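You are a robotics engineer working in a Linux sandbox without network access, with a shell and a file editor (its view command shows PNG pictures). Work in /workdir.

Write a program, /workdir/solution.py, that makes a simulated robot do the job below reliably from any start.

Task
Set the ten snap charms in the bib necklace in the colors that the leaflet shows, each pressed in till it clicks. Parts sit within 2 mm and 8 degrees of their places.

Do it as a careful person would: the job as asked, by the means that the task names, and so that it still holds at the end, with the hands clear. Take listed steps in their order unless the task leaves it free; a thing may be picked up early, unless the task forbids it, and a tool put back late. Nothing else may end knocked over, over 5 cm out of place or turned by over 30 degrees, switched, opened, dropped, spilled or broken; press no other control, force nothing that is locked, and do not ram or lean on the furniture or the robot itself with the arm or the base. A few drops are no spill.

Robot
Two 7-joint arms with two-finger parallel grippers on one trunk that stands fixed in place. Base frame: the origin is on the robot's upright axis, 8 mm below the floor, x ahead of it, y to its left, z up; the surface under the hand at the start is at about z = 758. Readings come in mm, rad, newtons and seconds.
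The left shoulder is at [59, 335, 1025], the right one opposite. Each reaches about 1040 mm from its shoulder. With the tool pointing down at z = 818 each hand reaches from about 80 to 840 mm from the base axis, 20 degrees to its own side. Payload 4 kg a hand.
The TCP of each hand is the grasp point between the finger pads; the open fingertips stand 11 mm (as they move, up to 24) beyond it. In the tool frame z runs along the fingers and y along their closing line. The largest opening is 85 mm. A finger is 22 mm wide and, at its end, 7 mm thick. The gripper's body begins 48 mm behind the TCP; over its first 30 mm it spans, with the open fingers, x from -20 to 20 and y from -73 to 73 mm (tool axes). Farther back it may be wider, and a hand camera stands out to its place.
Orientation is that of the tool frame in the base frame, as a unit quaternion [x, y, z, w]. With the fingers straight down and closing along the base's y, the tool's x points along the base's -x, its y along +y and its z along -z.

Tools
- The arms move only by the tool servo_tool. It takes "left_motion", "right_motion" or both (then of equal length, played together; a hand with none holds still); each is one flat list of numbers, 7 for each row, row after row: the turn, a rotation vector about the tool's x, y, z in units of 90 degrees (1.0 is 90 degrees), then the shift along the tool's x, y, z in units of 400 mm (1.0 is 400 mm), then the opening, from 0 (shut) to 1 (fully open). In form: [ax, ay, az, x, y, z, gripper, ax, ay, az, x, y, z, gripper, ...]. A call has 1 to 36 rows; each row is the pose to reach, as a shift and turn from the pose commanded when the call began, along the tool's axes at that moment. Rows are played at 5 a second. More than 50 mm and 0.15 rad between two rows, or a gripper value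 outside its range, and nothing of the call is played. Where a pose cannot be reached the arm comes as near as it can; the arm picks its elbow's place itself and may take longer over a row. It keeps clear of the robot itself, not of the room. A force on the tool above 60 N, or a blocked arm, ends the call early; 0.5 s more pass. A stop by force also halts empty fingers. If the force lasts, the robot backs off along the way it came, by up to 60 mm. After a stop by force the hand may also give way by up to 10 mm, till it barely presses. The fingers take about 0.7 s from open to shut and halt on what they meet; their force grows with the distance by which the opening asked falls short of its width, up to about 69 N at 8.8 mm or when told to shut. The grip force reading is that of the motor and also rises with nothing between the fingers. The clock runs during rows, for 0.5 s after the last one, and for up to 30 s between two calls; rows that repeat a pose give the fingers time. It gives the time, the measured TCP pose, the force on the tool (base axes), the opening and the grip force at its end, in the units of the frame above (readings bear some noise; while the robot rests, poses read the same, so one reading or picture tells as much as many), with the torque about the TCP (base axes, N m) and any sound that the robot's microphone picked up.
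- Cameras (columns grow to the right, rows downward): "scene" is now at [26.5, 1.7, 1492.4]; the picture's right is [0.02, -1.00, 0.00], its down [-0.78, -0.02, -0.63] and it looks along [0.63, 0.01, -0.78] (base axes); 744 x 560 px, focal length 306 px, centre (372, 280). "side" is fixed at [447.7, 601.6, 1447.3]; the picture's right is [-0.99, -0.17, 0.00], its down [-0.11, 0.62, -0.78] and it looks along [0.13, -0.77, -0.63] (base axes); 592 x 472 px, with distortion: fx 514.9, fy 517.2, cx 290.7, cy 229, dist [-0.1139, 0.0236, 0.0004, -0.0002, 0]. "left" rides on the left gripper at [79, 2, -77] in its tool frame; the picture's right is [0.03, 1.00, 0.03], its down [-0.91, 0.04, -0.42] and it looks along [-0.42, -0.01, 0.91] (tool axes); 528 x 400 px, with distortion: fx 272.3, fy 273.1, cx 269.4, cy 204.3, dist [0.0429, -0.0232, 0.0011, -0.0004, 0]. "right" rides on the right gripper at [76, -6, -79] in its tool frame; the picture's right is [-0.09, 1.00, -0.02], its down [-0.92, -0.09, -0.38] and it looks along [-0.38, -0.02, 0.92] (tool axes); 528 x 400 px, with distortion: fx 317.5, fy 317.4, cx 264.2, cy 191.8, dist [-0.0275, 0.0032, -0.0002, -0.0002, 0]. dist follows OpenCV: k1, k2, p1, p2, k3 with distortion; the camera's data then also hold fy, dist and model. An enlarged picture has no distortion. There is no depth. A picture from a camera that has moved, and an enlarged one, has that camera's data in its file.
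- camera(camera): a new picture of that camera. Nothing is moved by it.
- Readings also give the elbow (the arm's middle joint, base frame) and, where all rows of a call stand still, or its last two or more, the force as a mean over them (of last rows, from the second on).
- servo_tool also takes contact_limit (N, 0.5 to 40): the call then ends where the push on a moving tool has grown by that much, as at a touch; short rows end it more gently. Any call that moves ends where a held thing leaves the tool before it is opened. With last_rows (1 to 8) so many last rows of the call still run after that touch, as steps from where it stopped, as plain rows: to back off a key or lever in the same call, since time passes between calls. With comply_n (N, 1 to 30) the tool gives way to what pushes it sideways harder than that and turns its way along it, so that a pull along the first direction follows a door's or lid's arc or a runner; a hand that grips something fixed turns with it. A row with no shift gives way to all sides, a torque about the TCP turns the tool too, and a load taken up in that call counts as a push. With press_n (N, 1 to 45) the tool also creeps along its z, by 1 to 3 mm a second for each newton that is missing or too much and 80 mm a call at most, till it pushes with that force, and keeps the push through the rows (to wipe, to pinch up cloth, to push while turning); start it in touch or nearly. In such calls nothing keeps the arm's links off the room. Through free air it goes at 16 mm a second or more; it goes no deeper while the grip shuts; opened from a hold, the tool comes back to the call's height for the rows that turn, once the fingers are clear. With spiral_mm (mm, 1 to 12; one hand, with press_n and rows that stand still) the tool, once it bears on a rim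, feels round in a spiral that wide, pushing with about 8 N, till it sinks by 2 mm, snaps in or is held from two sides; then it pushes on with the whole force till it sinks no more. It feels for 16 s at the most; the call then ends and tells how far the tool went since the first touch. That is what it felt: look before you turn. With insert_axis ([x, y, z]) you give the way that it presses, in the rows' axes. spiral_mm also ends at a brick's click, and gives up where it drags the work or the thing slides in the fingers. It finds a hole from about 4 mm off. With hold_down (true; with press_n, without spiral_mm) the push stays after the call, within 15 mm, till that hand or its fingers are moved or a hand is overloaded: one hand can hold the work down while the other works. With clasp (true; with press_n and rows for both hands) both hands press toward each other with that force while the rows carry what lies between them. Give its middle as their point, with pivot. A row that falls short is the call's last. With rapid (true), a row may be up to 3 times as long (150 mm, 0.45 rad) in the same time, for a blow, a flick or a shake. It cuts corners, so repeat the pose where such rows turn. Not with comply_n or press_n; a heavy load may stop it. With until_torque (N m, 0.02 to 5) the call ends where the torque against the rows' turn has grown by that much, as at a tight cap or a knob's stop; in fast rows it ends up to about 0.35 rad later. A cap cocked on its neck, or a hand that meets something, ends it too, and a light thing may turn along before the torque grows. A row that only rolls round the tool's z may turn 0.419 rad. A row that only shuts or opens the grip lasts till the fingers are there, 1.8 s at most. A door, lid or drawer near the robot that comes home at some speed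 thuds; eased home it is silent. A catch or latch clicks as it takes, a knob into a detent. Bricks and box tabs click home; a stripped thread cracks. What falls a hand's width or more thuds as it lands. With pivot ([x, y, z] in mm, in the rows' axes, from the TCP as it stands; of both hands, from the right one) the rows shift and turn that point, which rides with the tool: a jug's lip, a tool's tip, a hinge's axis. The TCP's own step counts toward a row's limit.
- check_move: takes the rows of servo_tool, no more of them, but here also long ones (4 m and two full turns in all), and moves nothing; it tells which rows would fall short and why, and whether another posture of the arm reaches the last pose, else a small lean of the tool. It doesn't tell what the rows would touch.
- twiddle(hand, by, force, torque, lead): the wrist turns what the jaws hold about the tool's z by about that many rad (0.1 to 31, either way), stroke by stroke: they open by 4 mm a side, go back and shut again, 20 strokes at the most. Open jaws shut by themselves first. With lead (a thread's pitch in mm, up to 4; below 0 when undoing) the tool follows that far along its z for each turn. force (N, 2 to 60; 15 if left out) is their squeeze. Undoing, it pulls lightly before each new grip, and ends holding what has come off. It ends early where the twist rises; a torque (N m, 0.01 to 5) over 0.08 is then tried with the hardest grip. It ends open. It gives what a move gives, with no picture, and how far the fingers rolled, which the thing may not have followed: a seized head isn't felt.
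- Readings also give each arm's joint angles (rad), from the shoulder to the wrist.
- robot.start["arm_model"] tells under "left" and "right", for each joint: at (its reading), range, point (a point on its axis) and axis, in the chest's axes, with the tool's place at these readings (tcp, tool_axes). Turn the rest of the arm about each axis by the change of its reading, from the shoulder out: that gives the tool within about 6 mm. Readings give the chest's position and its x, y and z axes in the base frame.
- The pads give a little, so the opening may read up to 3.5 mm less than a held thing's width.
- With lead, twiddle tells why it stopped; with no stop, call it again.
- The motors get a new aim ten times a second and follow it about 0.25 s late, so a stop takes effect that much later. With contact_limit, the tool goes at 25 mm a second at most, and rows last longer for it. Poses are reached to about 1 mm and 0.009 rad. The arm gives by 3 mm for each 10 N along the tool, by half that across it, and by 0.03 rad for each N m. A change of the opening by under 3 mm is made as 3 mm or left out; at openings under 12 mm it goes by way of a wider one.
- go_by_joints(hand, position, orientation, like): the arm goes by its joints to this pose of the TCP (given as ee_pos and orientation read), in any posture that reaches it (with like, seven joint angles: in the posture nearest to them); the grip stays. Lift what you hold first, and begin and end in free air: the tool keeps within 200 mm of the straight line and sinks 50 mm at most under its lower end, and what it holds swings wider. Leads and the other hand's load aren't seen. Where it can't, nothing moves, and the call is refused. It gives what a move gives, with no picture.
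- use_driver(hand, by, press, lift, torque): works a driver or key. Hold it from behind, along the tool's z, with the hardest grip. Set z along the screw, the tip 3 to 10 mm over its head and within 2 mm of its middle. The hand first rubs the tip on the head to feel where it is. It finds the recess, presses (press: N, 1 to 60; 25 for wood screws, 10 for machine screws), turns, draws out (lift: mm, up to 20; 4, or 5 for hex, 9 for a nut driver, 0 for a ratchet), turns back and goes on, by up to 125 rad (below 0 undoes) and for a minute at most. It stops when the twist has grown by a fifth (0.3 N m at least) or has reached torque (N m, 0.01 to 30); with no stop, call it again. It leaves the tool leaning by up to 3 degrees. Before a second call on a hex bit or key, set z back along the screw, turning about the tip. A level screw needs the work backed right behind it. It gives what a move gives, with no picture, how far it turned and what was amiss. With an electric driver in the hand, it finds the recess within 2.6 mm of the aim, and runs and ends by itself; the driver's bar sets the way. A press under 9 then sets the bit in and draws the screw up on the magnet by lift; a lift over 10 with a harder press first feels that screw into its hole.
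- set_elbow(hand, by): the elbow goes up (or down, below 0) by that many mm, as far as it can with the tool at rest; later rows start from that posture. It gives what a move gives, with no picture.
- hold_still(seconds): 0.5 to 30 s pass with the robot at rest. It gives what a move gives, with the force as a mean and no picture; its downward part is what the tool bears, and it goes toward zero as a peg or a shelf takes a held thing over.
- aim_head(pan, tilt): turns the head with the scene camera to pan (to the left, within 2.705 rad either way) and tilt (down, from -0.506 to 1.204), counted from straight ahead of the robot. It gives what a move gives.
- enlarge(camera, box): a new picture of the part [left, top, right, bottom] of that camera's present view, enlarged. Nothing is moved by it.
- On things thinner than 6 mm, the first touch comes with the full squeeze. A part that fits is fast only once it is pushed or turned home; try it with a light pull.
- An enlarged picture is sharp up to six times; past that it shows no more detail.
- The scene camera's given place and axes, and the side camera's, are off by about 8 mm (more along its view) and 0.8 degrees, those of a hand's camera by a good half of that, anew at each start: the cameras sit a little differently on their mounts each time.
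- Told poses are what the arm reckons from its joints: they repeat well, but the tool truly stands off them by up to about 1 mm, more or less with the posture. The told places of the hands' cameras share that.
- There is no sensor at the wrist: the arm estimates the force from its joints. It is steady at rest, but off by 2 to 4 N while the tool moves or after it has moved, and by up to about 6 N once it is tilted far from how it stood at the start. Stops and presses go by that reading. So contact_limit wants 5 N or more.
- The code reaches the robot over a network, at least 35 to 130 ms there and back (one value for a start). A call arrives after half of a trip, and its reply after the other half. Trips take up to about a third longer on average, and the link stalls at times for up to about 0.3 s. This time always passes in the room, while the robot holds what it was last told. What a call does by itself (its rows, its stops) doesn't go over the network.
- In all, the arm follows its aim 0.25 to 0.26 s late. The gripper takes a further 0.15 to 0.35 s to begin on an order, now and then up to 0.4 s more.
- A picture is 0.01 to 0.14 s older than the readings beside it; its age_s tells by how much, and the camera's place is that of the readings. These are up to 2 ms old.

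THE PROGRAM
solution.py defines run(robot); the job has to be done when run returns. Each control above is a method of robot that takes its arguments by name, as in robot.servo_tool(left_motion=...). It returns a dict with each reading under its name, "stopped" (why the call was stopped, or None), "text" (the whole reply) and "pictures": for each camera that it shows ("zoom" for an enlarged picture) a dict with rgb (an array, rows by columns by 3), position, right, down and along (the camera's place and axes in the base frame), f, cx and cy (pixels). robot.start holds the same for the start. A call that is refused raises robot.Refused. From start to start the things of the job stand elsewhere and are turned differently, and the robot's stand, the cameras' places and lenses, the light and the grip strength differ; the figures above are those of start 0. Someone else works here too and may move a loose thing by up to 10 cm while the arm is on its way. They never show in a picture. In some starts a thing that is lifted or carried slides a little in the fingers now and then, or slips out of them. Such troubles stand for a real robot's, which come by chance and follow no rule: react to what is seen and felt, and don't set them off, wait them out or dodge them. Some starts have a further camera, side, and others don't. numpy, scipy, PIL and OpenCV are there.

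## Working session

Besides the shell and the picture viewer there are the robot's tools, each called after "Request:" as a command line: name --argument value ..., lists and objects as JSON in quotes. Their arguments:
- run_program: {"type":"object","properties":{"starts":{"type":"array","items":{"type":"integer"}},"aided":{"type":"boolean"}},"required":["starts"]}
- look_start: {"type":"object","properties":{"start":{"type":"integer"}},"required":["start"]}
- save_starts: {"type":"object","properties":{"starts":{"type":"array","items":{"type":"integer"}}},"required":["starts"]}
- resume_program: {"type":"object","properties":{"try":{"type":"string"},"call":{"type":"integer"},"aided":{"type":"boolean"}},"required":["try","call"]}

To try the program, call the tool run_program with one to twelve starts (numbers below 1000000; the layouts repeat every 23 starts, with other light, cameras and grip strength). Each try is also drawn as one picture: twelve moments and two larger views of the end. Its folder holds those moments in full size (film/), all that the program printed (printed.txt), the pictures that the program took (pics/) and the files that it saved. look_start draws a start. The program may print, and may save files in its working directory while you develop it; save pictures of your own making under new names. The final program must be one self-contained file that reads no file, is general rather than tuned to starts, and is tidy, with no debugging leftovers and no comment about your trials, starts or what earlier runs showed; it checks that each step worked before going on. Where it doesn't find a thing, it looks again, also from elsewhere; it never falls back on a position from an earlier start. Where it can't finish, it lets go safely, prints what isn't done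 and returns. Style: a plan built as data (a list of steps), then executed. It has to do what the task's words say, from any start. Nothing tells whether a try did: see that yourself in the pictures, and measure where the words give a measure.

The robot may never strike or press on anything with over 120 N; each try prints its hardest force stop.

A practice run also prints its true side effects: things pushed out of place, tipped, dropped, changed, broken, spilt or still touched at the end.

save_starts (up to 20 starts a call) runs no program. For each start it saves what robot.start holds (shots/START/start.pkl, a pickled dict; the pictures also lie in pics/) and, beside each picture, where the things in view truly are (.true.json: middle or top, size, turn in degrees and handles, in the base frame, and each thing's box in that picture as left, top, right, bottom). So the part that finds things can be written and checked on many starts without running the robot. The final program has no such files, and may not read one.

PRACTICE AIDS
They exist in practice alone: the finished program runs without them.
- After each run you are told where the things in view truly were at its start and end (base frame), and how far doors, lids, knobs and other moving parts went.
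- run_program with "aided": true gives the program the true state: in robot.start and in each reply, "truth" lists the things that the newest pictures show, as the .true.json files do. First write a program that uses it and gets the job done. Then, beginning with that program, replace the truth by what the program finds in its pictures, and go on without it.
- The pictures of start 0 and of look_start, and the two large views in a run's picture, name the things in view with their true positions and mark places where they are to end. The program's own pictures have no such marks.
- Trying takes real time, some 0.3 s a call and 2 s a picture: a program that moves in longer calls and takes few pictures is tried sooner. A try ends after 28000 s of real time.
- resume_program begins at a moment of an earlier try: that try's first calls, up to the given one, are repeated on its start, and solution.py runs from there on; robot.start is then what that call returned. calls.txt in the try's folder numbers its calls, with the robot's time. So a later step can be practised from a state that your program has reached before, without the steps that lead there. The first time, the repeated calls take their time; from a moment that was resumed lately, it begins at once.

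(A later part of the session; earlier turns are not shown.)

View /workdir/view/a.png

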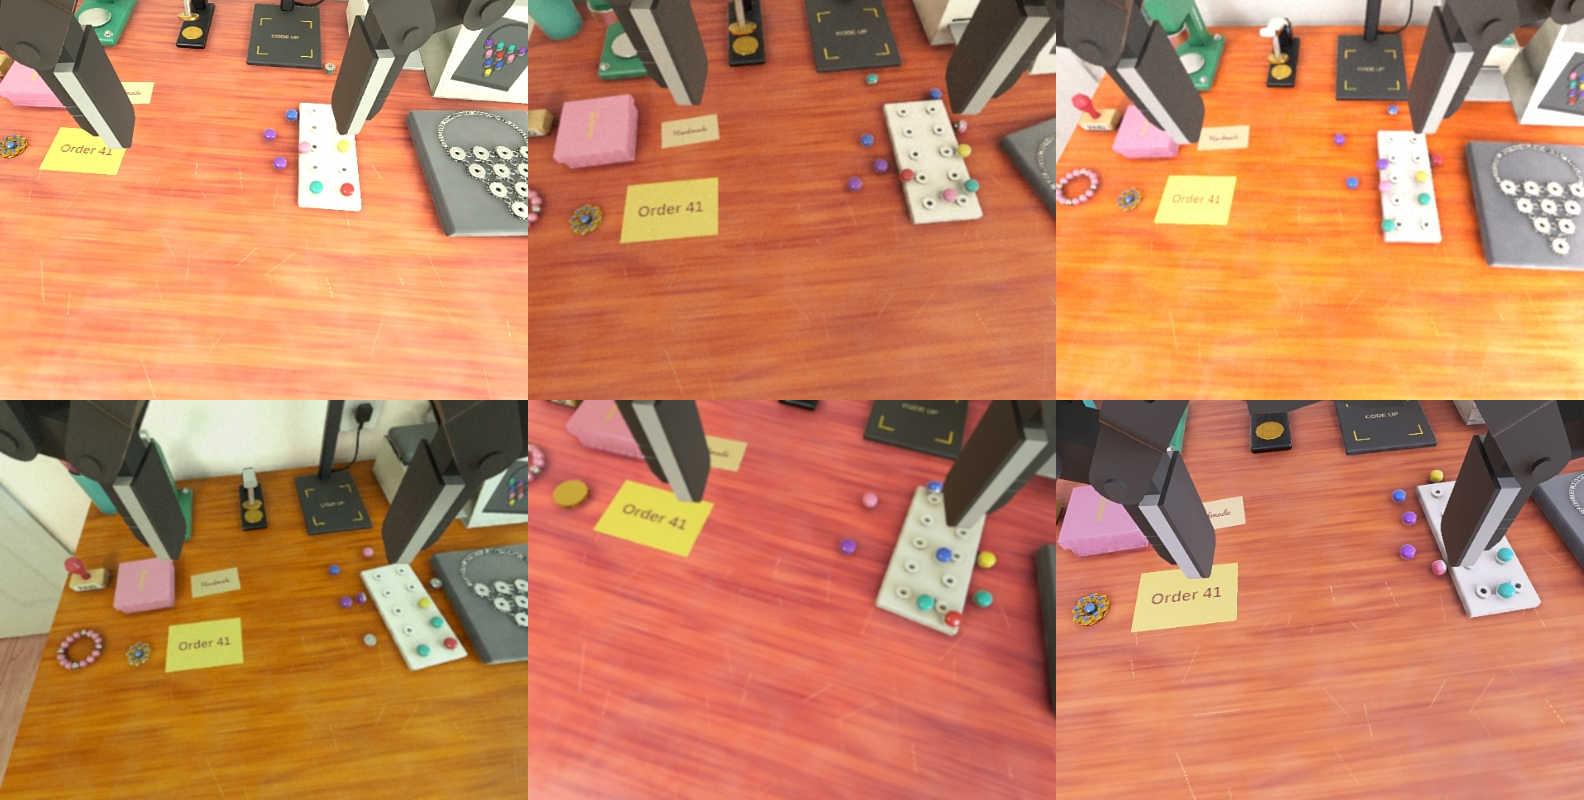

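```bash
cd /workdir && ls && ls dev runs view | head -150 && cat dev/base.py && cat dev/util.py dev/mont.py
```

```text
dev
pics
runs
shots
solution.py
start0
view
dev:
base.py
mont.py
summ.py
summ2.py
t1.py
t2.py
util.py

runs:
003_start2
004_start2
005_start2
006_start2
007_start2
008_start2
009_start2
010_start2
011_start2
012_start2
013_start2

view:
a.png
b.png
scenes0.png
scenes1.png
import math, pickle, time
import numpy as np, cv2
from scipy.spatial.transform import Rotation as Rot

DOWN = np.array([[-1., 0, 0], [0, 1, 0], [0, 0, -1]])
def Rz(a): return Rot.from_rotvec([0, 0, a]).as_matrix()
def Ry(a): return Rot.from_rotvec([0, a, 0]).as_matrix()
def Rx(a): return Rot.from_rotvec([a, 0, 0]).as_matrix()

class Hand:
    def __init__(s, robot, name):
        s.robot, s.name = robot, name
        s.read(robot.start)
        s.cp, s.cR = s.p.copy(), s.R.copy()
        s.g = min(1, s.w / 85)
    def read(s, r):
        s.last = r
        s.p = np.array(r[s.name + '_ee_pos'])
        s.R = Rot.from_quat(r[s.name + '_orientation']).as_matrix()
        s.w = r[s.name + '_grip_width']
        s.F = np.array(r[s.name + '_ft_force'])
    def rows(s, p, R, g, step=45, astep=0.14):
        d = s.cR.T @ (p - s.cp)
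        rv = Rot.from_matrix(s.cR.T @ R).as_rotvec()
        n = max(1, math.ceil(np.linalg.norm(d) / step), math.ceil(np.linalg.norm(rv) / astep))
        return [list(rv * k / n / (math.pi / 2)) + list(d * k / n / 400) + [g] for k in range(1, n + 1)]
    def move(s, p=None, R=None, g=None, step=45, hold=0, **kw):
        p = s.cp if p is None else np.array(p, float)
        R = s.cR if R is None else R
        s.g = s.g if g is None else g
        rows = s.rows(p, R, s.g, step)
        rows += [rows[-1]] * hold
        r = s.robot.servo_tool(**{s.name + '_motion': [float(v) for row in rows for v in row]}, **kw)
        s.read(r)
        if r['stopped']:
            s.cp, s.cR = s.p.copy(), s.R.copy()
        else:
            s.cp, s.cR = p.copy(), R.copy()
        print(s.name, 'move', np.round(p, 1), '->', s.p, 'ang err', np.round(Rot.from_matrix(s.R @ R.T).as_rotvec(), 4), 'F', s.F, 'w', s.w, r[s.name+'_finger_force'], 'stopped', r['stopped'], 't', r['time'], 'q', r[s.name+'_joint angles'])
        return r

def keep(name, r):
    pickle.dump(r, open(name + '.pkl', 'wb'))

def proj(c, P):
    d = np.array(P) - c['position']
    return np.array([c['cx'] + c['f'] * (d @ c['right']) / (d @ c['along']), c['cy'] + c['f'] * (d @ c['down']) / (d @ c['along'])])

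def lean(yaw, pitch):
    """tool pointing toward azimuth yaw, leaning by pitch, camera on top"""
    return Rz(math.radians(yaw)) @ Ry(-math.radians(pitch)) @ np.diag([1., -1, -1])

def zoom(robot, cam, c, P, half):
    u = proj(c, P)
    return robot.enlarge(camera=cam, box=[int(u[0] - half*4/3), int(u[1] - half), int(u[0] + half*4/3), int(u[1] + half)])

def zoom(robot, cam, c, P, half):
    u = proj(c, P)
    h, w = c['rgb'].shape[:2]
    hx = half * 4 / 3
    x, y = np.clip(u[0], hx, w - hx), np.clip(u[1], half, h - half)
    return robot.enlarge(camera=cam, box=[int(x - hx), int(y - half), int(x + hx), int(y + half)])

def skew(a): return np.array([[0, -a[2], a[1]], [a[2], 0, -a[0]], [-a[1], a[0], 0.]])

class Kin:
    def __init__(s, start, side):
        m = start['arm_model'][side]
        o, A = np.array(start['chest position']), np.array(start['chest axes']).T
        s.at = np.array(m['at']); s.lo, s.hi = np.array(m['range']).T
        s.pt = o + np.array(m['point']) @ A.T
        ax = np.array(m['axis']) @ A.T
        s.ax = ax / np.linalg.norm(ax, axis=1, keepdims=True)
        s.K = np.array([skew(a) for a in s.ax]); s.K2 = s.K @ s.K
        s.tcp = o + A @ m['tcp']; s.R0 = Rot.from_matrix(A @ np.array(m['tool_axes']).T).as_matrix()
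    def fk(s, q):
        n = len(q); R = np.tile(np.eye(3), (n, 1, 1)); p = np.tile(s.pt[0], (n, 1))
        pts, axs = [], []
        nxt = np.vstack([s.pt[1:], s.tcp])
        for j in range(7):
            pts.append(p); axs.append(R @ s.ax[j])
            a = (q[:, j] - s.at[j])[:, None, None]
            R = R @ (np.eye(3) + np.sin(a) * s.K[j] + (1 - np.cos(a)) * s.K2[j])
            p = p + R @ (nxt[j] - s.pt[j])
        return p, R @ s.R0, np.stack(pts, 1), np.stack(axs, 1)
    def ik(s, P, RR, q, iters=60):
        q = np.array(q, float)
        mid, half = (s.lo + s.hi) / 2, (s.hi - s.lo) / 2
        for it in range(iters):
            p, R, pts, axs = s.fk(q)
            e = np.hstack([(P - p) / 300, Rot.from_matrix(RR @ R.transpose(0, 2, 1)).as_rotvec()])
            J = np.concatenate([np.cross(axs, p[:, None] - pts) / 300, axs], 2).transpose(0, 2, 1)
            Ji = J.transpose(0, 2, 1) @ np.linalg.inv(J @ J.transpose(0, 2, 1) + 0.003 * np.eye(6))
            b = -0.3 * ((q - mid) / half) ** 3 * (it < iters - 10)
            dq = (Ji @ (e - (J @ b[..., None])[..., 0])[..., None])[..., 0] + b
            dq *= np.minimum(1, 0.4 / np.abs(dq).max(1, keepdims=True).clip(1e-9))
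            q = np.clip(q + dq, s.lo + .05, s.hi - .05)
        return q, np.linalg.norm(e, axis=1)

def jump(h, p, R):
    k = Kin(h.robot.start, h.name)
    q, e = k.ik(np.array([p], float), np.array([R]), [[0, .6, 0, 1.4, 0, .8, 0]])
    r = h.robot.go_by_joints(hand=h.name, position=[float(v) for v in p], orientation=list(Rot.from_matrix(R).as_quat()), like=list(q[0]))
    h.read(r); h.cp, h.cR = np.array(p, float), R
    print(h.name, 'jump', p, '->', h.p, np.round(q[0], 2), r[h.name + '_joint angles'], e, r['stopped'], r['time'])
    return r

def show(r):
    print('   ', [(t['centre'], t['tilt'], t['foot_top_z']) for t in r['truth'] if t['name'] in ('snap charm', 'necklace board') and t['centre'][1] < 0], {k: v for k, v in r.items() if not k.startswith(('right_', 'left_', 'chest', 'head pan', 'left joints', 'truth', 'text', 'time', 'pictures', 'stopped'))}, [l for l in r['text'].split('\n') if l.split(':')[0] not in r])
import json, numpy as np, cv2
from PIL import Image
def load(f):
    c = json.load(open(f.replace('.png', '.json')))
    c = {k: (np.array(v, float) if isinstance(v, list) else v) for k, v in c.items()}
    c['rgb'] = np.array(Image.open(f).convert('RGB'))
    return c
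def save(f, im): Image.fromarray(np.clip(im,0,255).astype(np.uint8)).save(f)
import sys
from PIL import Image, ImageDraw
def mont(out, files, cols=3, w=None, label=True):
    ims=[Image.open(f).convert('RGB') if isinstance(f,str) else Image.fromarray(f) for f in files]
    if w: ims=[im.resize((w,int(im.size[1]*w/im.size[0])),Image.LANCZOS) for im in ims]
    W=max(i.size[0] for i in ims); H=max(i.size[1] for i in ims)
    M=Image.new('RGB',(W*cols,H*((len(ims)+cols-1)//cols)))
    for k,im in enumerate(ims):
        if label and isinstance(files[k],str): ImageDraw.Draw(im).text((3,3),'/'.join(files[k].split('/')[-3::2]),fill=(255,255,0))
        M.paste(im,(k%cols*W,k//cols*H))
    M.save(out)
if __name__=='__main__':
    mont(sys.argv[1],sys.argv[4:],int(sys.argv[2]),int(sys.argv[3]) or None)
```

```bash
cd /workdir && cat dev/summ2.py && python3 dev/summ2.py 2 && ls shots/2 shots/2/pics && cat shots/2/pics/000_scene.json
```

```text
import pickle, json, glob, numpy as np, sys
for i in map(int,sys.argv[1:]):
    s=pickle.load(open(f'shots/{i}/start.pkl','rb'))
    th={}
    for f in glob.glob(f'shots/{i}/pics/*.true.json'):
        for t in json.load(open(f))['things']:
            th[(t['name'],tuple(t['centre']))]=t
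    T={t['name']:t for t in th.values()}
    b=T['necklace board']
    print(i,len(s['pictures']),[int(v) for v in b['centre']],b['size'][0],b['yaw'],b['foot_top_z'][0],' '.join('%d,%d,%d/%d'%(*t['centre'][:2],t['centre'][2]-b['foot_top_z'][0],t['tilt']) for k,t in sorted(th.items()) if t['name']=='snap charm'))
2 4 [620, -130, 753] 177.0 157.0 741.0 539,123,20/31 545,88,20/0 582,230,7/0 588,76,7/0 589,188,7/0 637,160,20/31 652,209,7/0 662,129,21/0 685,131,20/31 778,189,7/180
shots/2:
pics
start.pkl

shots/2/pics:
000_left.json
000_left.png
000_left.true.json
000_right.json
000_right.png
000_right.true.json
000_scene.json
000_scene.png
000_scene.true.json
000_side.json
000_side.png
000_side.true.json
{"position": [30.0, -9.5, 1487.0], "right": [-0.1086, -0.9941, 0.0], "down": [-0.7749, 0.0847, -0.6264], "along": [0.6227, -0.0681, -0.7795], "f": 348.7, "cx": 372.0, "cy": 280.0, "age_s": 0.037}
```

View /workdir/start0/pics/000_scene.png

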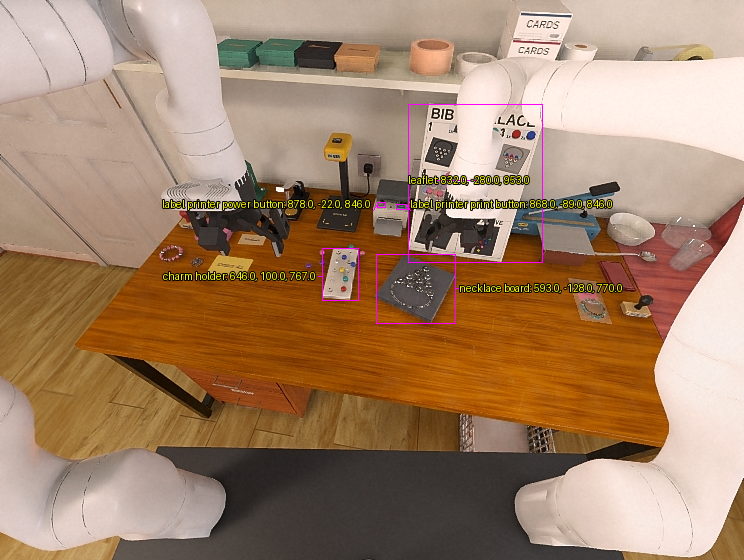

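```bash
cd /workdir && ls runs/004_start2/pics runs/006_start2/pics runs/007_start2/pics runs/008_start2/pics | grep -v json; python3 dev/mont.py view/a.png 4 450 runs/004_start2/pics/*zoom.png
```

```text
runs/004_start2/pics:
000_left.png
000_right.png
000_scene.png
000_side.png
002_scene.png
003_zoom.png
004_zoom.png
005_zoom.png
007_right.png
008_zoom.png
009_zoom.png
012_right.png
013_zoom.png
014_zoom.png
015_zoom.png
016_zoom.png
017_zoom.png
018_zoom.png
019_zoom.png
020_zoom.png
021_zoom.png
022_zoom.png

runs/006_start2/pics:
000_left.png
000_right.png
000_scene.png
000_side.png
004_left.png
010_right.png
011_zoom.png
012_zoom.png
014_right.png
015_zoom.png
016_zoom.png
022_left.png
023_zoom.png
024_zoom.png
025_zoom.png
026_zoom.png
027_zoom.png
028_zoom.png
029_zoom.png
030_zoom.png
031_zoom.png
032_zoom.png

runs/007_start2/pics:
000_left.png
000_right.png
000_scene.png
000_side.png
006_left.png
007_zoom.png
009_left.png
010_zoom.png
014_left.png
015_zoom.png
019_right.png
020_zoom.png
022_zoom.png
026_right.png
027_zoom.png
028_zoom.png
030_right.png
031_zoom.png
034_right.png
035_zoom.png
037_right.png
038_zoom.png
041_right.png
042_zoom.png
043_zoom.png
045_right.png
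046_zoom.png
049_right.png
050_zoom.png
051_zoom.png

runs/008_start2/pics:
000_left.png
000_right.png
000_scene.png
000_side.png
012_left.png
013_zoom.png
028_left.png
029_zoom.png
039_left.png
040_zoom.png
047_left.png
048_zoom.png
058_left.png
059_zoom.png
065_left.png
066_zoom.png
076_left.png
077_zoom.png
083_left.png
084_zoom.png
```

View /workdir/view/a.png

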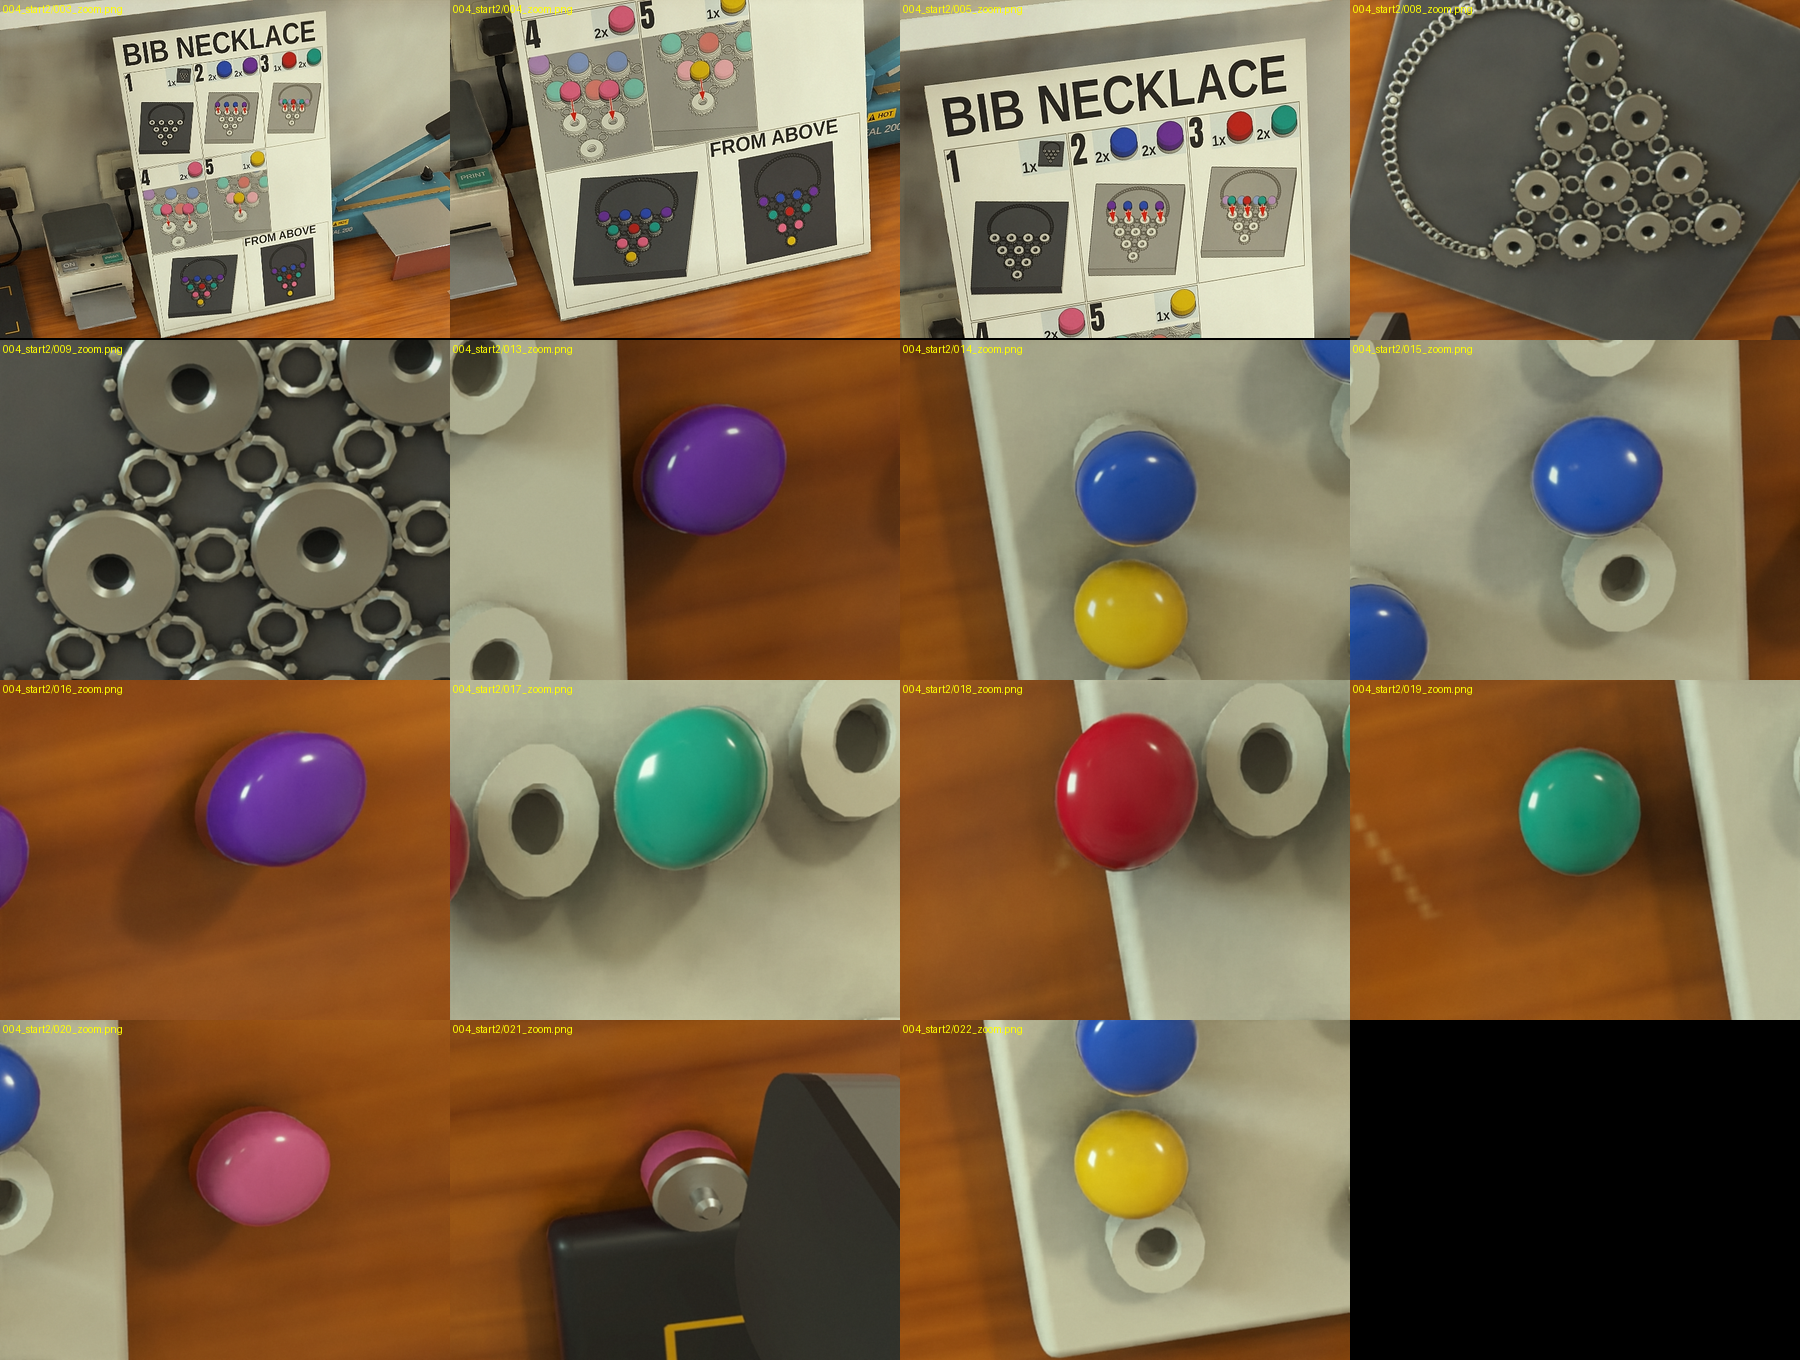

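```bash
cd /workdir && python3 dev/mont.py view/b.png 4 450 runs/008_start2/pics/0[1-9]*.png
```

```text
(no output)
```

View /workdir/view/b.png

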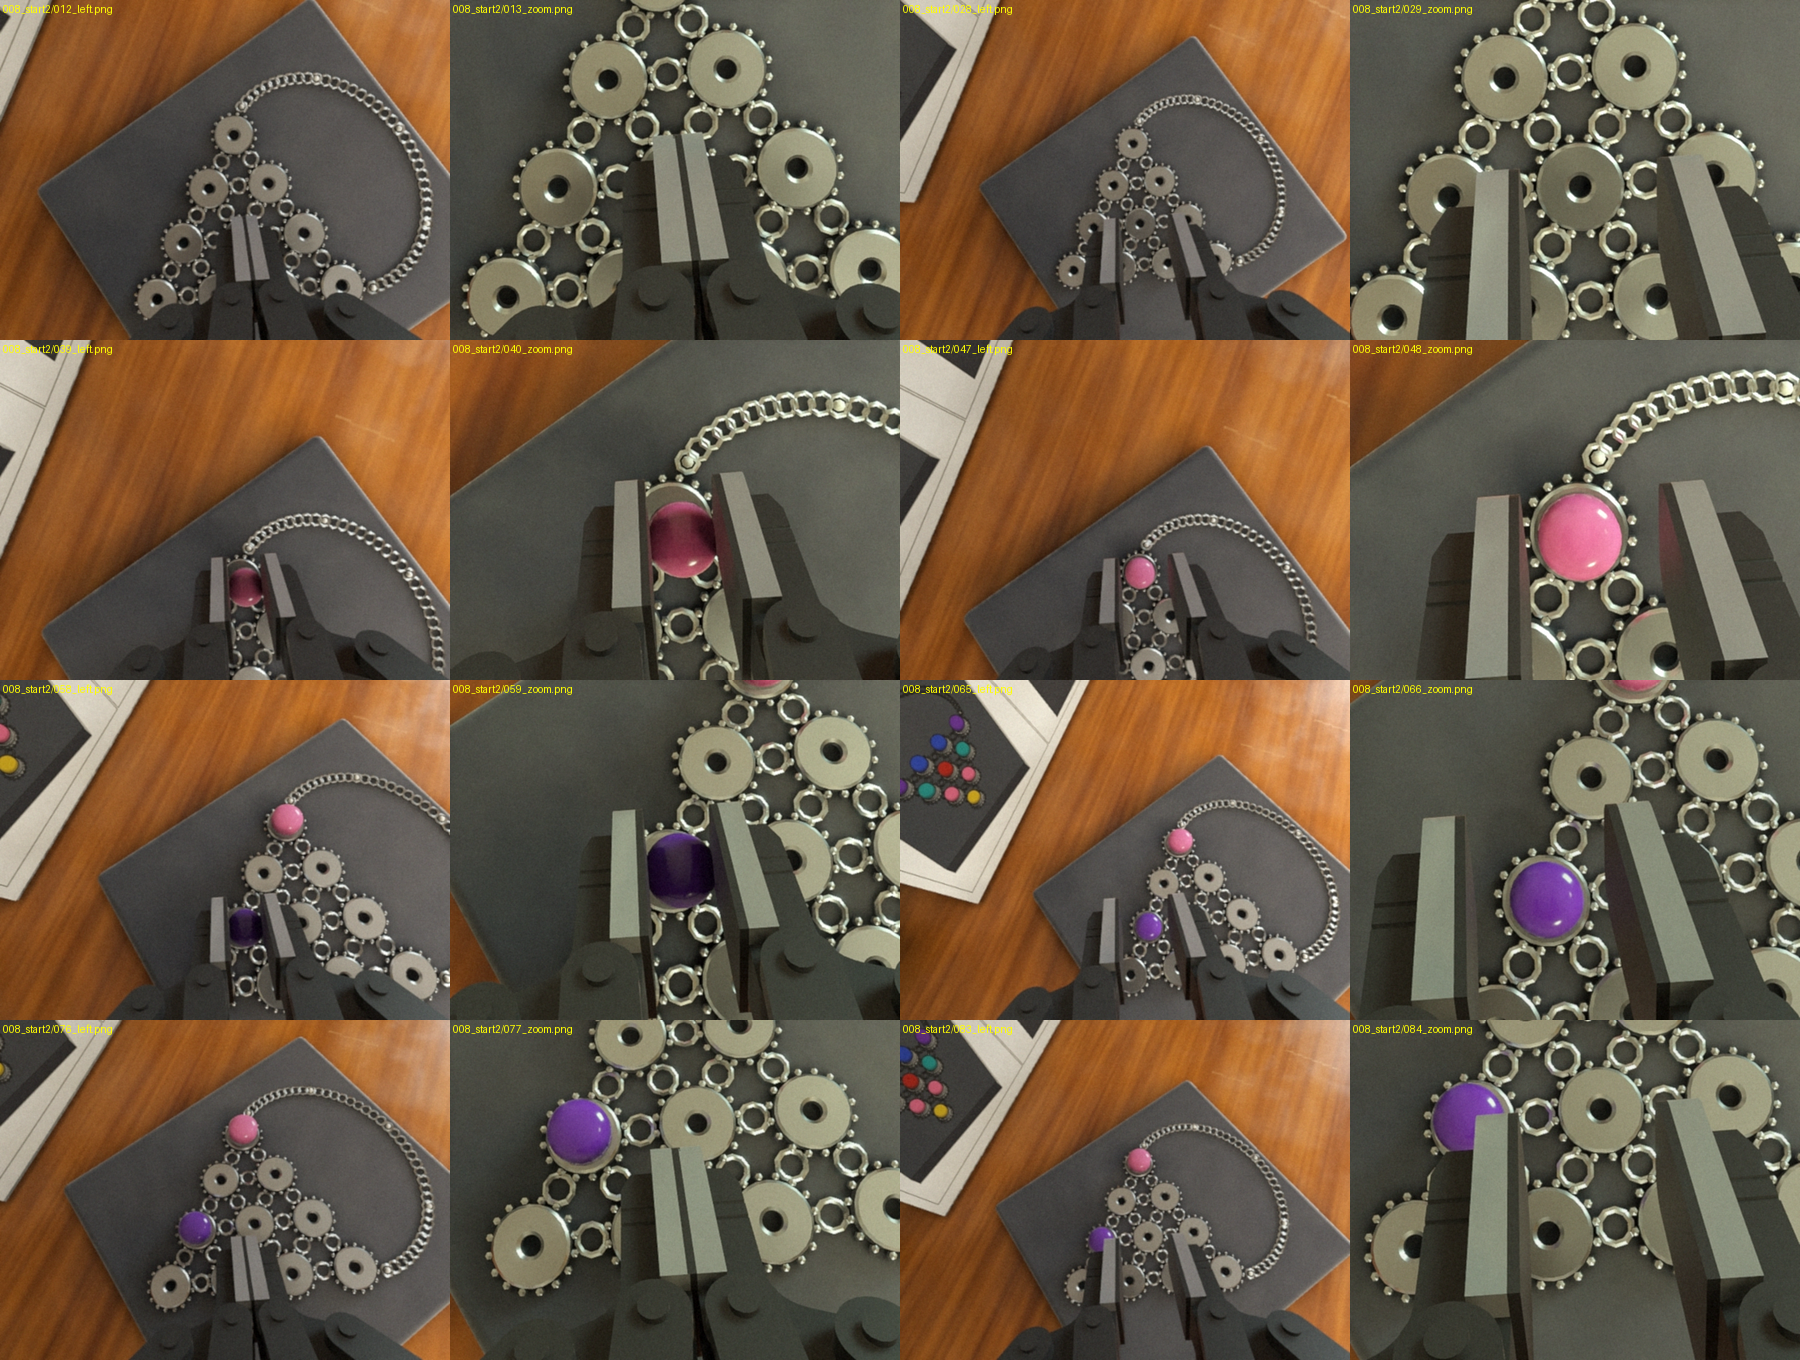

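```bash
mkdir -p /workdir/parts && cd /workdir && cat > parts/a_core.py <<'EOF'
import itertools
import math
from dataclasses import dataclass

import cv2
import numpy as np
from scipy.optimize import least_squares, linear_sum_assignment
from scipy.spatial.transform import Rotation

UP = np.array([0.0, 0.0, 1.0])


# ---------------------------------------------------------------- geometry

def unit(v):
    return v / np.maximum(np.linalg.norm(v, axis=-1, keepdims=True), 1e-9)


def norm(v):
    return np.linalg.norm(v, axis=-1)


def turn(axis, degrees):
    return Rotation.from_euler(axis, degrees, degrees=True).as_matrix()


def heading(v):
    return math.degrees(math.atan2(v[1], v[0]))


def angle_between(a, b):
    return np.degrees(np.arccos(np.clip(np.sum(unit(a) * unit(b), -1), -1, 1)))


def circle(count):
    angles = np.arange(count) * 2 * math.pi / count
    return np.stack([np.cos(angles), np.sin(angles)], -1)


def leaning(yaw, lean, roll=0.0):
    """Tool axes: fingers down, tipped toward `yaw` by `lean`, camera uppermost before the roll."""
    return turn('z', yaw) @ turn('y', -lean) @ np.diag([1.0, -1.0, -1.0]) @ turn('z', roll)


class Setback(Exception):
    """A step did not work out; it may be tried again after a new look."""


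# ---------------------------------------------------------------- cameras

class Picture:
    """A picture with its camera's pose, corrected by `fix` (shift and turn in the camera's axes)."""

    def __init__(self, data, fix, gains=1.0):
        self.raw = np.asarray(data['rgb'])
        self.rgb = (self.raw * gains).astype(np.float32)
        self.size = np.array(self.raw.shape[1::-1])
        self.f = data['f']
        self.middle = np.array([data['cx'], data['cy']]) - 0.5
        self.told = np.array(data['position']), np.array([data['right'], data['down'], data['along']]).T
        self.correct(fix)

    def correct(self, fix):
        place, axes = self.told
        self.place = place + axes @ fix[:3]
        self.axes = axes @ Rotation.from_rotvec(fix[3:]).as_matrix()

    def pixel(self, points):
        local = (points - self.place) @ self.axes
        return self.middle + self.f * local[..., :2] / np.maximum(local[..., 2:], 1.0)

    def ray(self, pixels):
        flat = (pixels - self.middle) / self.f
        return unit(flat @ self.axes[:, :2].T + self.axes[:, 2])

    def on_level(self, pixels, z):
        ray = self.ray(pixels)
        return self.place + ray * (z - self.place[2]) / np.minimum(ray[..., 2:], -0.05)

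    def shows(self, pixels, margin=0):
        return np.all((pixels >= margin) & (pixels <= self.size - 1 - margin), -1)

    def sample(self, points, layer=None):
        """The picture's values at a 2-d array of points, and which of them are in view."""
        pixels = self.pixel(points).astype(np.float32)
        layer = self.rgb if layer is None else layer
        return cv2.remap(layer, pixels, None, cv2.INTER_LINEAR, borderMode=cv2.BORDER_REPLICATE), self.shows(pixels)


class Camera:
    """Takes enlarged pictures of given places. `pose` tells where the camera now is."""

    def __init__(self, robot, name, pose):
        self.robot, self.name, self.pose = robot, name, pose
        self.lens = robot.start['pictures'][name]
        self.fix = np.zeros(6)
        self.gains = np.ones(3)

    def frame(self):
        place, axes = self.pose()
        return Picture(dict(self.lens, position=place, right=axes[:, 0], down=axes[:, 1], along=axes[:, 2]), self.fix)

    def shoot(self, points, margin):
        """A picture that holds the points and `margin` mm around them, as far as the view allows."""
        frame = self.frame()
        points = np.atleast_2d(points)
        pixels = frame.pixel(points)
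        pad = margin * frame.f / np.maximum((points - frame.place) @ frame.axes[:, 2:], 1.0)
        low, high = (pixels - pad).min(0), (pixels + pad).max(0)
        size = np.floor(frame.size * np.clip(((high - low) / frame.size).max(), 1 / 6, 1))
        corner = np.clip(np.round((low + high - size) / 2), 0, frame.size - size)
        reply = self.robot.enlarge(camera=self.name, box=[int(v) for v in (*corner, *(corner + size))])
        return Picture(reply['pictures']['zoom'], self.fix, self.gains)


# ---------------------------------------------------------------- arms

class Kinematics:
    """The arm's model, for many poses at once."""

    EASY = np.array([0.0, 0.6, 0.0, 1.4, 0.0, 0.8, 0.0])

    def __init__(self, start, side):
        model = start['arm_model'][side]
        origin, chest = np.array(start['chest position']), np.array(start['chest axes'])
        self.at = np.array(model['at'])
        self.low, self.high = np.array(model['range']).T
        self.points = origin + np.vstack([model['point'], model['tcp']]) @ chest
        self.axes = unit(np.array(model['axis']) @ chest)
        self.tool = Rotation.from_matrix((np.array(model['tool_axes']) @ chest).T).as_matrix()

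    def forward(self, joints):
        turned = np.tile(np.eye(3), (len(joints), 1, 1))
        points, axes = [np.tile(self.points[0], (len(joints), 1))], []
        for k, axis in enumerate(self.axes):
            axes.append(turned @ axis)
            turned = turned @ Rotation.from_rotvec(np.outer(joints[:, k] - self.at[k], axis)).as_matrix()
            points.append(points[-1] + turned @ (self.points[k + 1] - self.points[k]))
        return points[-1], turned @ self.tool, np.stack(points[:-1], 1), np.stack(axes, 1)

    def solve(self, places, turns, rounds=40):
        """Joint angles, well inside their ranges, for these poses; and which poses they do reach."""
        joints = np.tile(self.EASY, (len(places), 1))
        middle, half = (self.low + self.high) / 2, (self.high - self.low) / 2
        for k in range(rounds):
            place, turned, points, axes = self.forward(joints)
            miss = np.hstack([(places - place) / 300,
                              Rotation.from_matrix(turns @ turned.transpose(0, 2, 1)).as_rotvec()])
            effect = np.concatenate([np.cross(axes, place[:, None] - points) / 300, axes], 2)
            jacobian = effect.transpose(0, 2, 1)
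            inverse = effect @ np.linalg.inv(jacobian @ effect + 0.003 * np.eye(6))
            relax = -0.3 * ((joints - middle) / half) ** 3 * (k < rounds - 10)
            step = relax + (inverse @ (miss[..., None] - jacobian @ relax[..., None]))[..., 0]
            step *= 0.4 / np.maximum(np.abs(step).max(1, keepdims=True), 0.4)
            joints = np.clip(joints + step, self.low + 0.2, self.high - 0.2)
        return joints, norm(miss) < 0.003


class Arm:
    def __init__(self, robot, side):
        self.robot, self.side = robot, side
        self.model = Kinematics(robot.start, side)
        self.shoulder = self.model.points[1]
        self.clicks = 0
        self.read(robot.start)
        self.opening = min(self.width, 85.0)
        place, axes = Picture(robot.start['pictures'][side], np.zeros(6)).told
        self.eye, eye_axes = (place - self.place) @ self.axes, self.axes.T @ axes
        self.camera = Camera(robot, side, lambda: (self.place + self.axes @ self.eye, self.axes @ eye_axes))
        outward = np.sign(self.shoulder[1])
        self.rest = self.shoulder + [290.0, 90.0 * outward, 30.0], leaning(17 * outward, 10)

    def read(self, reply):
        self.place = np.array(reply[self.side + '_ee_pos'])
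        self.axes = Rotation.from_quat(reply[self.side + '_orientation']).as_matrix()
        self.width = reply[self.side + '_grip_width']
        self.force = np.array(reply.get(self.side + '_mean force', reply[self.side + '_ft_force']))
        self.joints = np.array(reply[self.side + '_joint angles'])
        self.stopped = reply.get('stopped')
        self.clicks += any(word in str(reply.get('heard')) for word in ('snap', 'click'))

    def bearing(self, point):
        return heading(point - self.shoulder)

    def move(self, place=None, axes=None, opening=None, step=45.0, wait=1, **options):
        """Goes straight toward the pose, reckoned from where the tool is. Tells why it stopped, if it did."""
        self.opening = self.opening if opening is None else opening
        shift = np.zeros(3) if place is None else (place - self.place) @ self.axes
        spin = np.zeros(3) if axes is None else Rotation.from_matrix(self.axes.T @ axes).as_rotvec()
        count = min(36 - wait, max(1, math.ceil(norm(shift) / step), math.ceil(norm(spin) / 0.14)))
        shares = [k / count for k in range(1, count + 1)] + [1.0] * wait
        rows = [float(v) for share in shares
                for v in (*(share * spin / (math.pi / 2)), *(share * shift / 400), self.opening / 85)]
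        self.read(self.robot.servo_tool(**{self.side + '_motion': rows}, **options))
        return self.stopped

    def is_at(self, place, axes, within):
        twist = Rotation.from_matrix(self.axes.T @ axes).magnitude()
        return norm(place - self.place) < within and twist < max(0.015, within / 100)

    def swing(self, place, axes):
        """Goes to a pose in free air by the joints, into an easy posture."""
        joints, _ = self.model.solve(place[None], axes[None])
        self.read(self.robot.go_by_joints(hand=self.side, position=place.tolist(), like=joints[0].tolist(),
                                          orientation=Rotation.from_matrix(axes).as_quat().tolist()))
EOF
cat > dev/collect1.py <<'EOF'

import pickle, json
def run(robot):
    arms = {s: Arm(robot, s) for s in ('left', 'right')}
    log = []
    truth = {}
    real = robot.enlarge
    class Spy:
        start = robot.start
        def enlarge(self, **kw):
            r = real(**kw)
            for t in r.get('truth', []):
                truth[(t['name'], tuple(t['centre']))] = t
            Spy.last = r
            return r
    def rec(tag, pic, **kw):
        d = dict(Spy.last['pictures']['zoom']); d['rgb'] = cv2.imencode('.png', np.asarray(d['rgb']))[1]
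        log.append(dict(tag=tag, pic=d, truth=Spy.last.get('truth'), **kw))
    for t in robot.start['truth']: truth[(t['name'], tuple(t['centre']))] = t
    try:
        for a in arms.values():
            a.camera.robot = Spy()
            a.move(a.rest[0])
            print(a.side, a.shoulder, a.place, a.joints, a.stopped)
        sc = Picture(robot.start['pictures']['scene'], np.zeros(6))
        head = Camera(Spy(), 'scene', lambda: sc.told)
        rec('wide', head.shoot([[400, -520, 750], [400, 520, 750], [980, -650, 800], [980, 520, 800]], 0))
        for x in (520, 790):
            for y in (-380, -20, 320):
                rec('tile', head.shoot([x, y, 760], 165))
        board = np.array([t for t in truth.values() if t['name'] == 'necklace board'][0]['centre'], float)
        rec('board', head.shoot(board, 150))
        hs = [t for t in truth.values() if t['name'] == 'charm holder']
        holder = np.array(hs[0]['centre'], float) if hs else board + [20, 220, 0]
        rec('holder', head.shoot(holder, 190))
        rec('leaflet', head.shoot(board + [170, -130, 50], 160))
        charms = [t for t in truth.values() if t['name'] == 'snap charm']
        a = arms['left' if (board[1] + holder[1]) / 2 > -30 else 'right']
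        a.swing(*a.rest)
        print('swing', a.place, a.joints)
        def view(target, R, off, d):
            u = R @ np.array([-math.sin(math.radians(off)), 0, math.cos(math.radians(off))])
            return target - d * u - R @ a.eye
        def go(p, R):
            q, ok = a.model.solve(p[None], R[None])
            a.move(p, R, wait=2)
            print(np.round(p), ok, 'err %.1f' % norm(a.place - p), np.round(q[0], 1), np.round(a.joints, 1), a.stopped)
        top = board + [0, 0, 13]
        yaw = a.bearing(top)
        far = norm((top - a.shoulder)[:2])
        base = float(np.clip((far - 600) / 8, 5, 30))
        for dy, L, roll, off, d in [(0, 35, 0, 22, 280), (0, base, -95, 15, 230), (0, 50, 0, 15, 230), (0, 30, 0, 28, 175), (0, base, 95, 15, 230), (0, base + 5, 0, 25, 230)]:
            R = leaning(yaw + dy, L, roll)
            go(view(top, R, off, d), R)
            rec('calib', a.camera.shoot(top, 90), place=a.place, axes=a.axes, side=a.side)
        a.move(opening=26, wait=4)
        rec('pads', a.camera.shoot(a.place + a.axes @ [0, 0, 15], 30), place=a.place, axes=a.axes, width=a.width)
        a.move(opening=85, wait=1)
        for roll in (-100, 0, 100):
            for k, t in enumerate(charms):
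                c = np.array(t['centre'], float)
                far = norm((c - a.shoulder)[:2])
                if roll:
                    R = leaning(a.bearing(c), float(np.clip((far - 400) / 10, 15, 35)), roll)
                    p = view(c, R, 43, 260)
                else:
                    R = leaning(a.bearing(c), 35)
                    p = view(c, R, 30, 180)
                if k == 0:
                    a.move(a.place + [0, 0, 50]); go(p + [0, 0, 50], R)
                go(p, R)
                rec('charm', a.camera.shoot(c, 32), place=a.place, axes=a.axes, k=k, roll=roll, t=t)
        a.move(a.place + [-50, 0, 80])
    finally:
        pickle.dump(dict(log=log, truth=list(truth.values())), open('data.pkl', 'wb'))
        print('\n' * 3000)
EOF
cat parts/a_core.py dev/collect1.py > solution.py; python3 -c "import solution"
```

```text
(no output)
```

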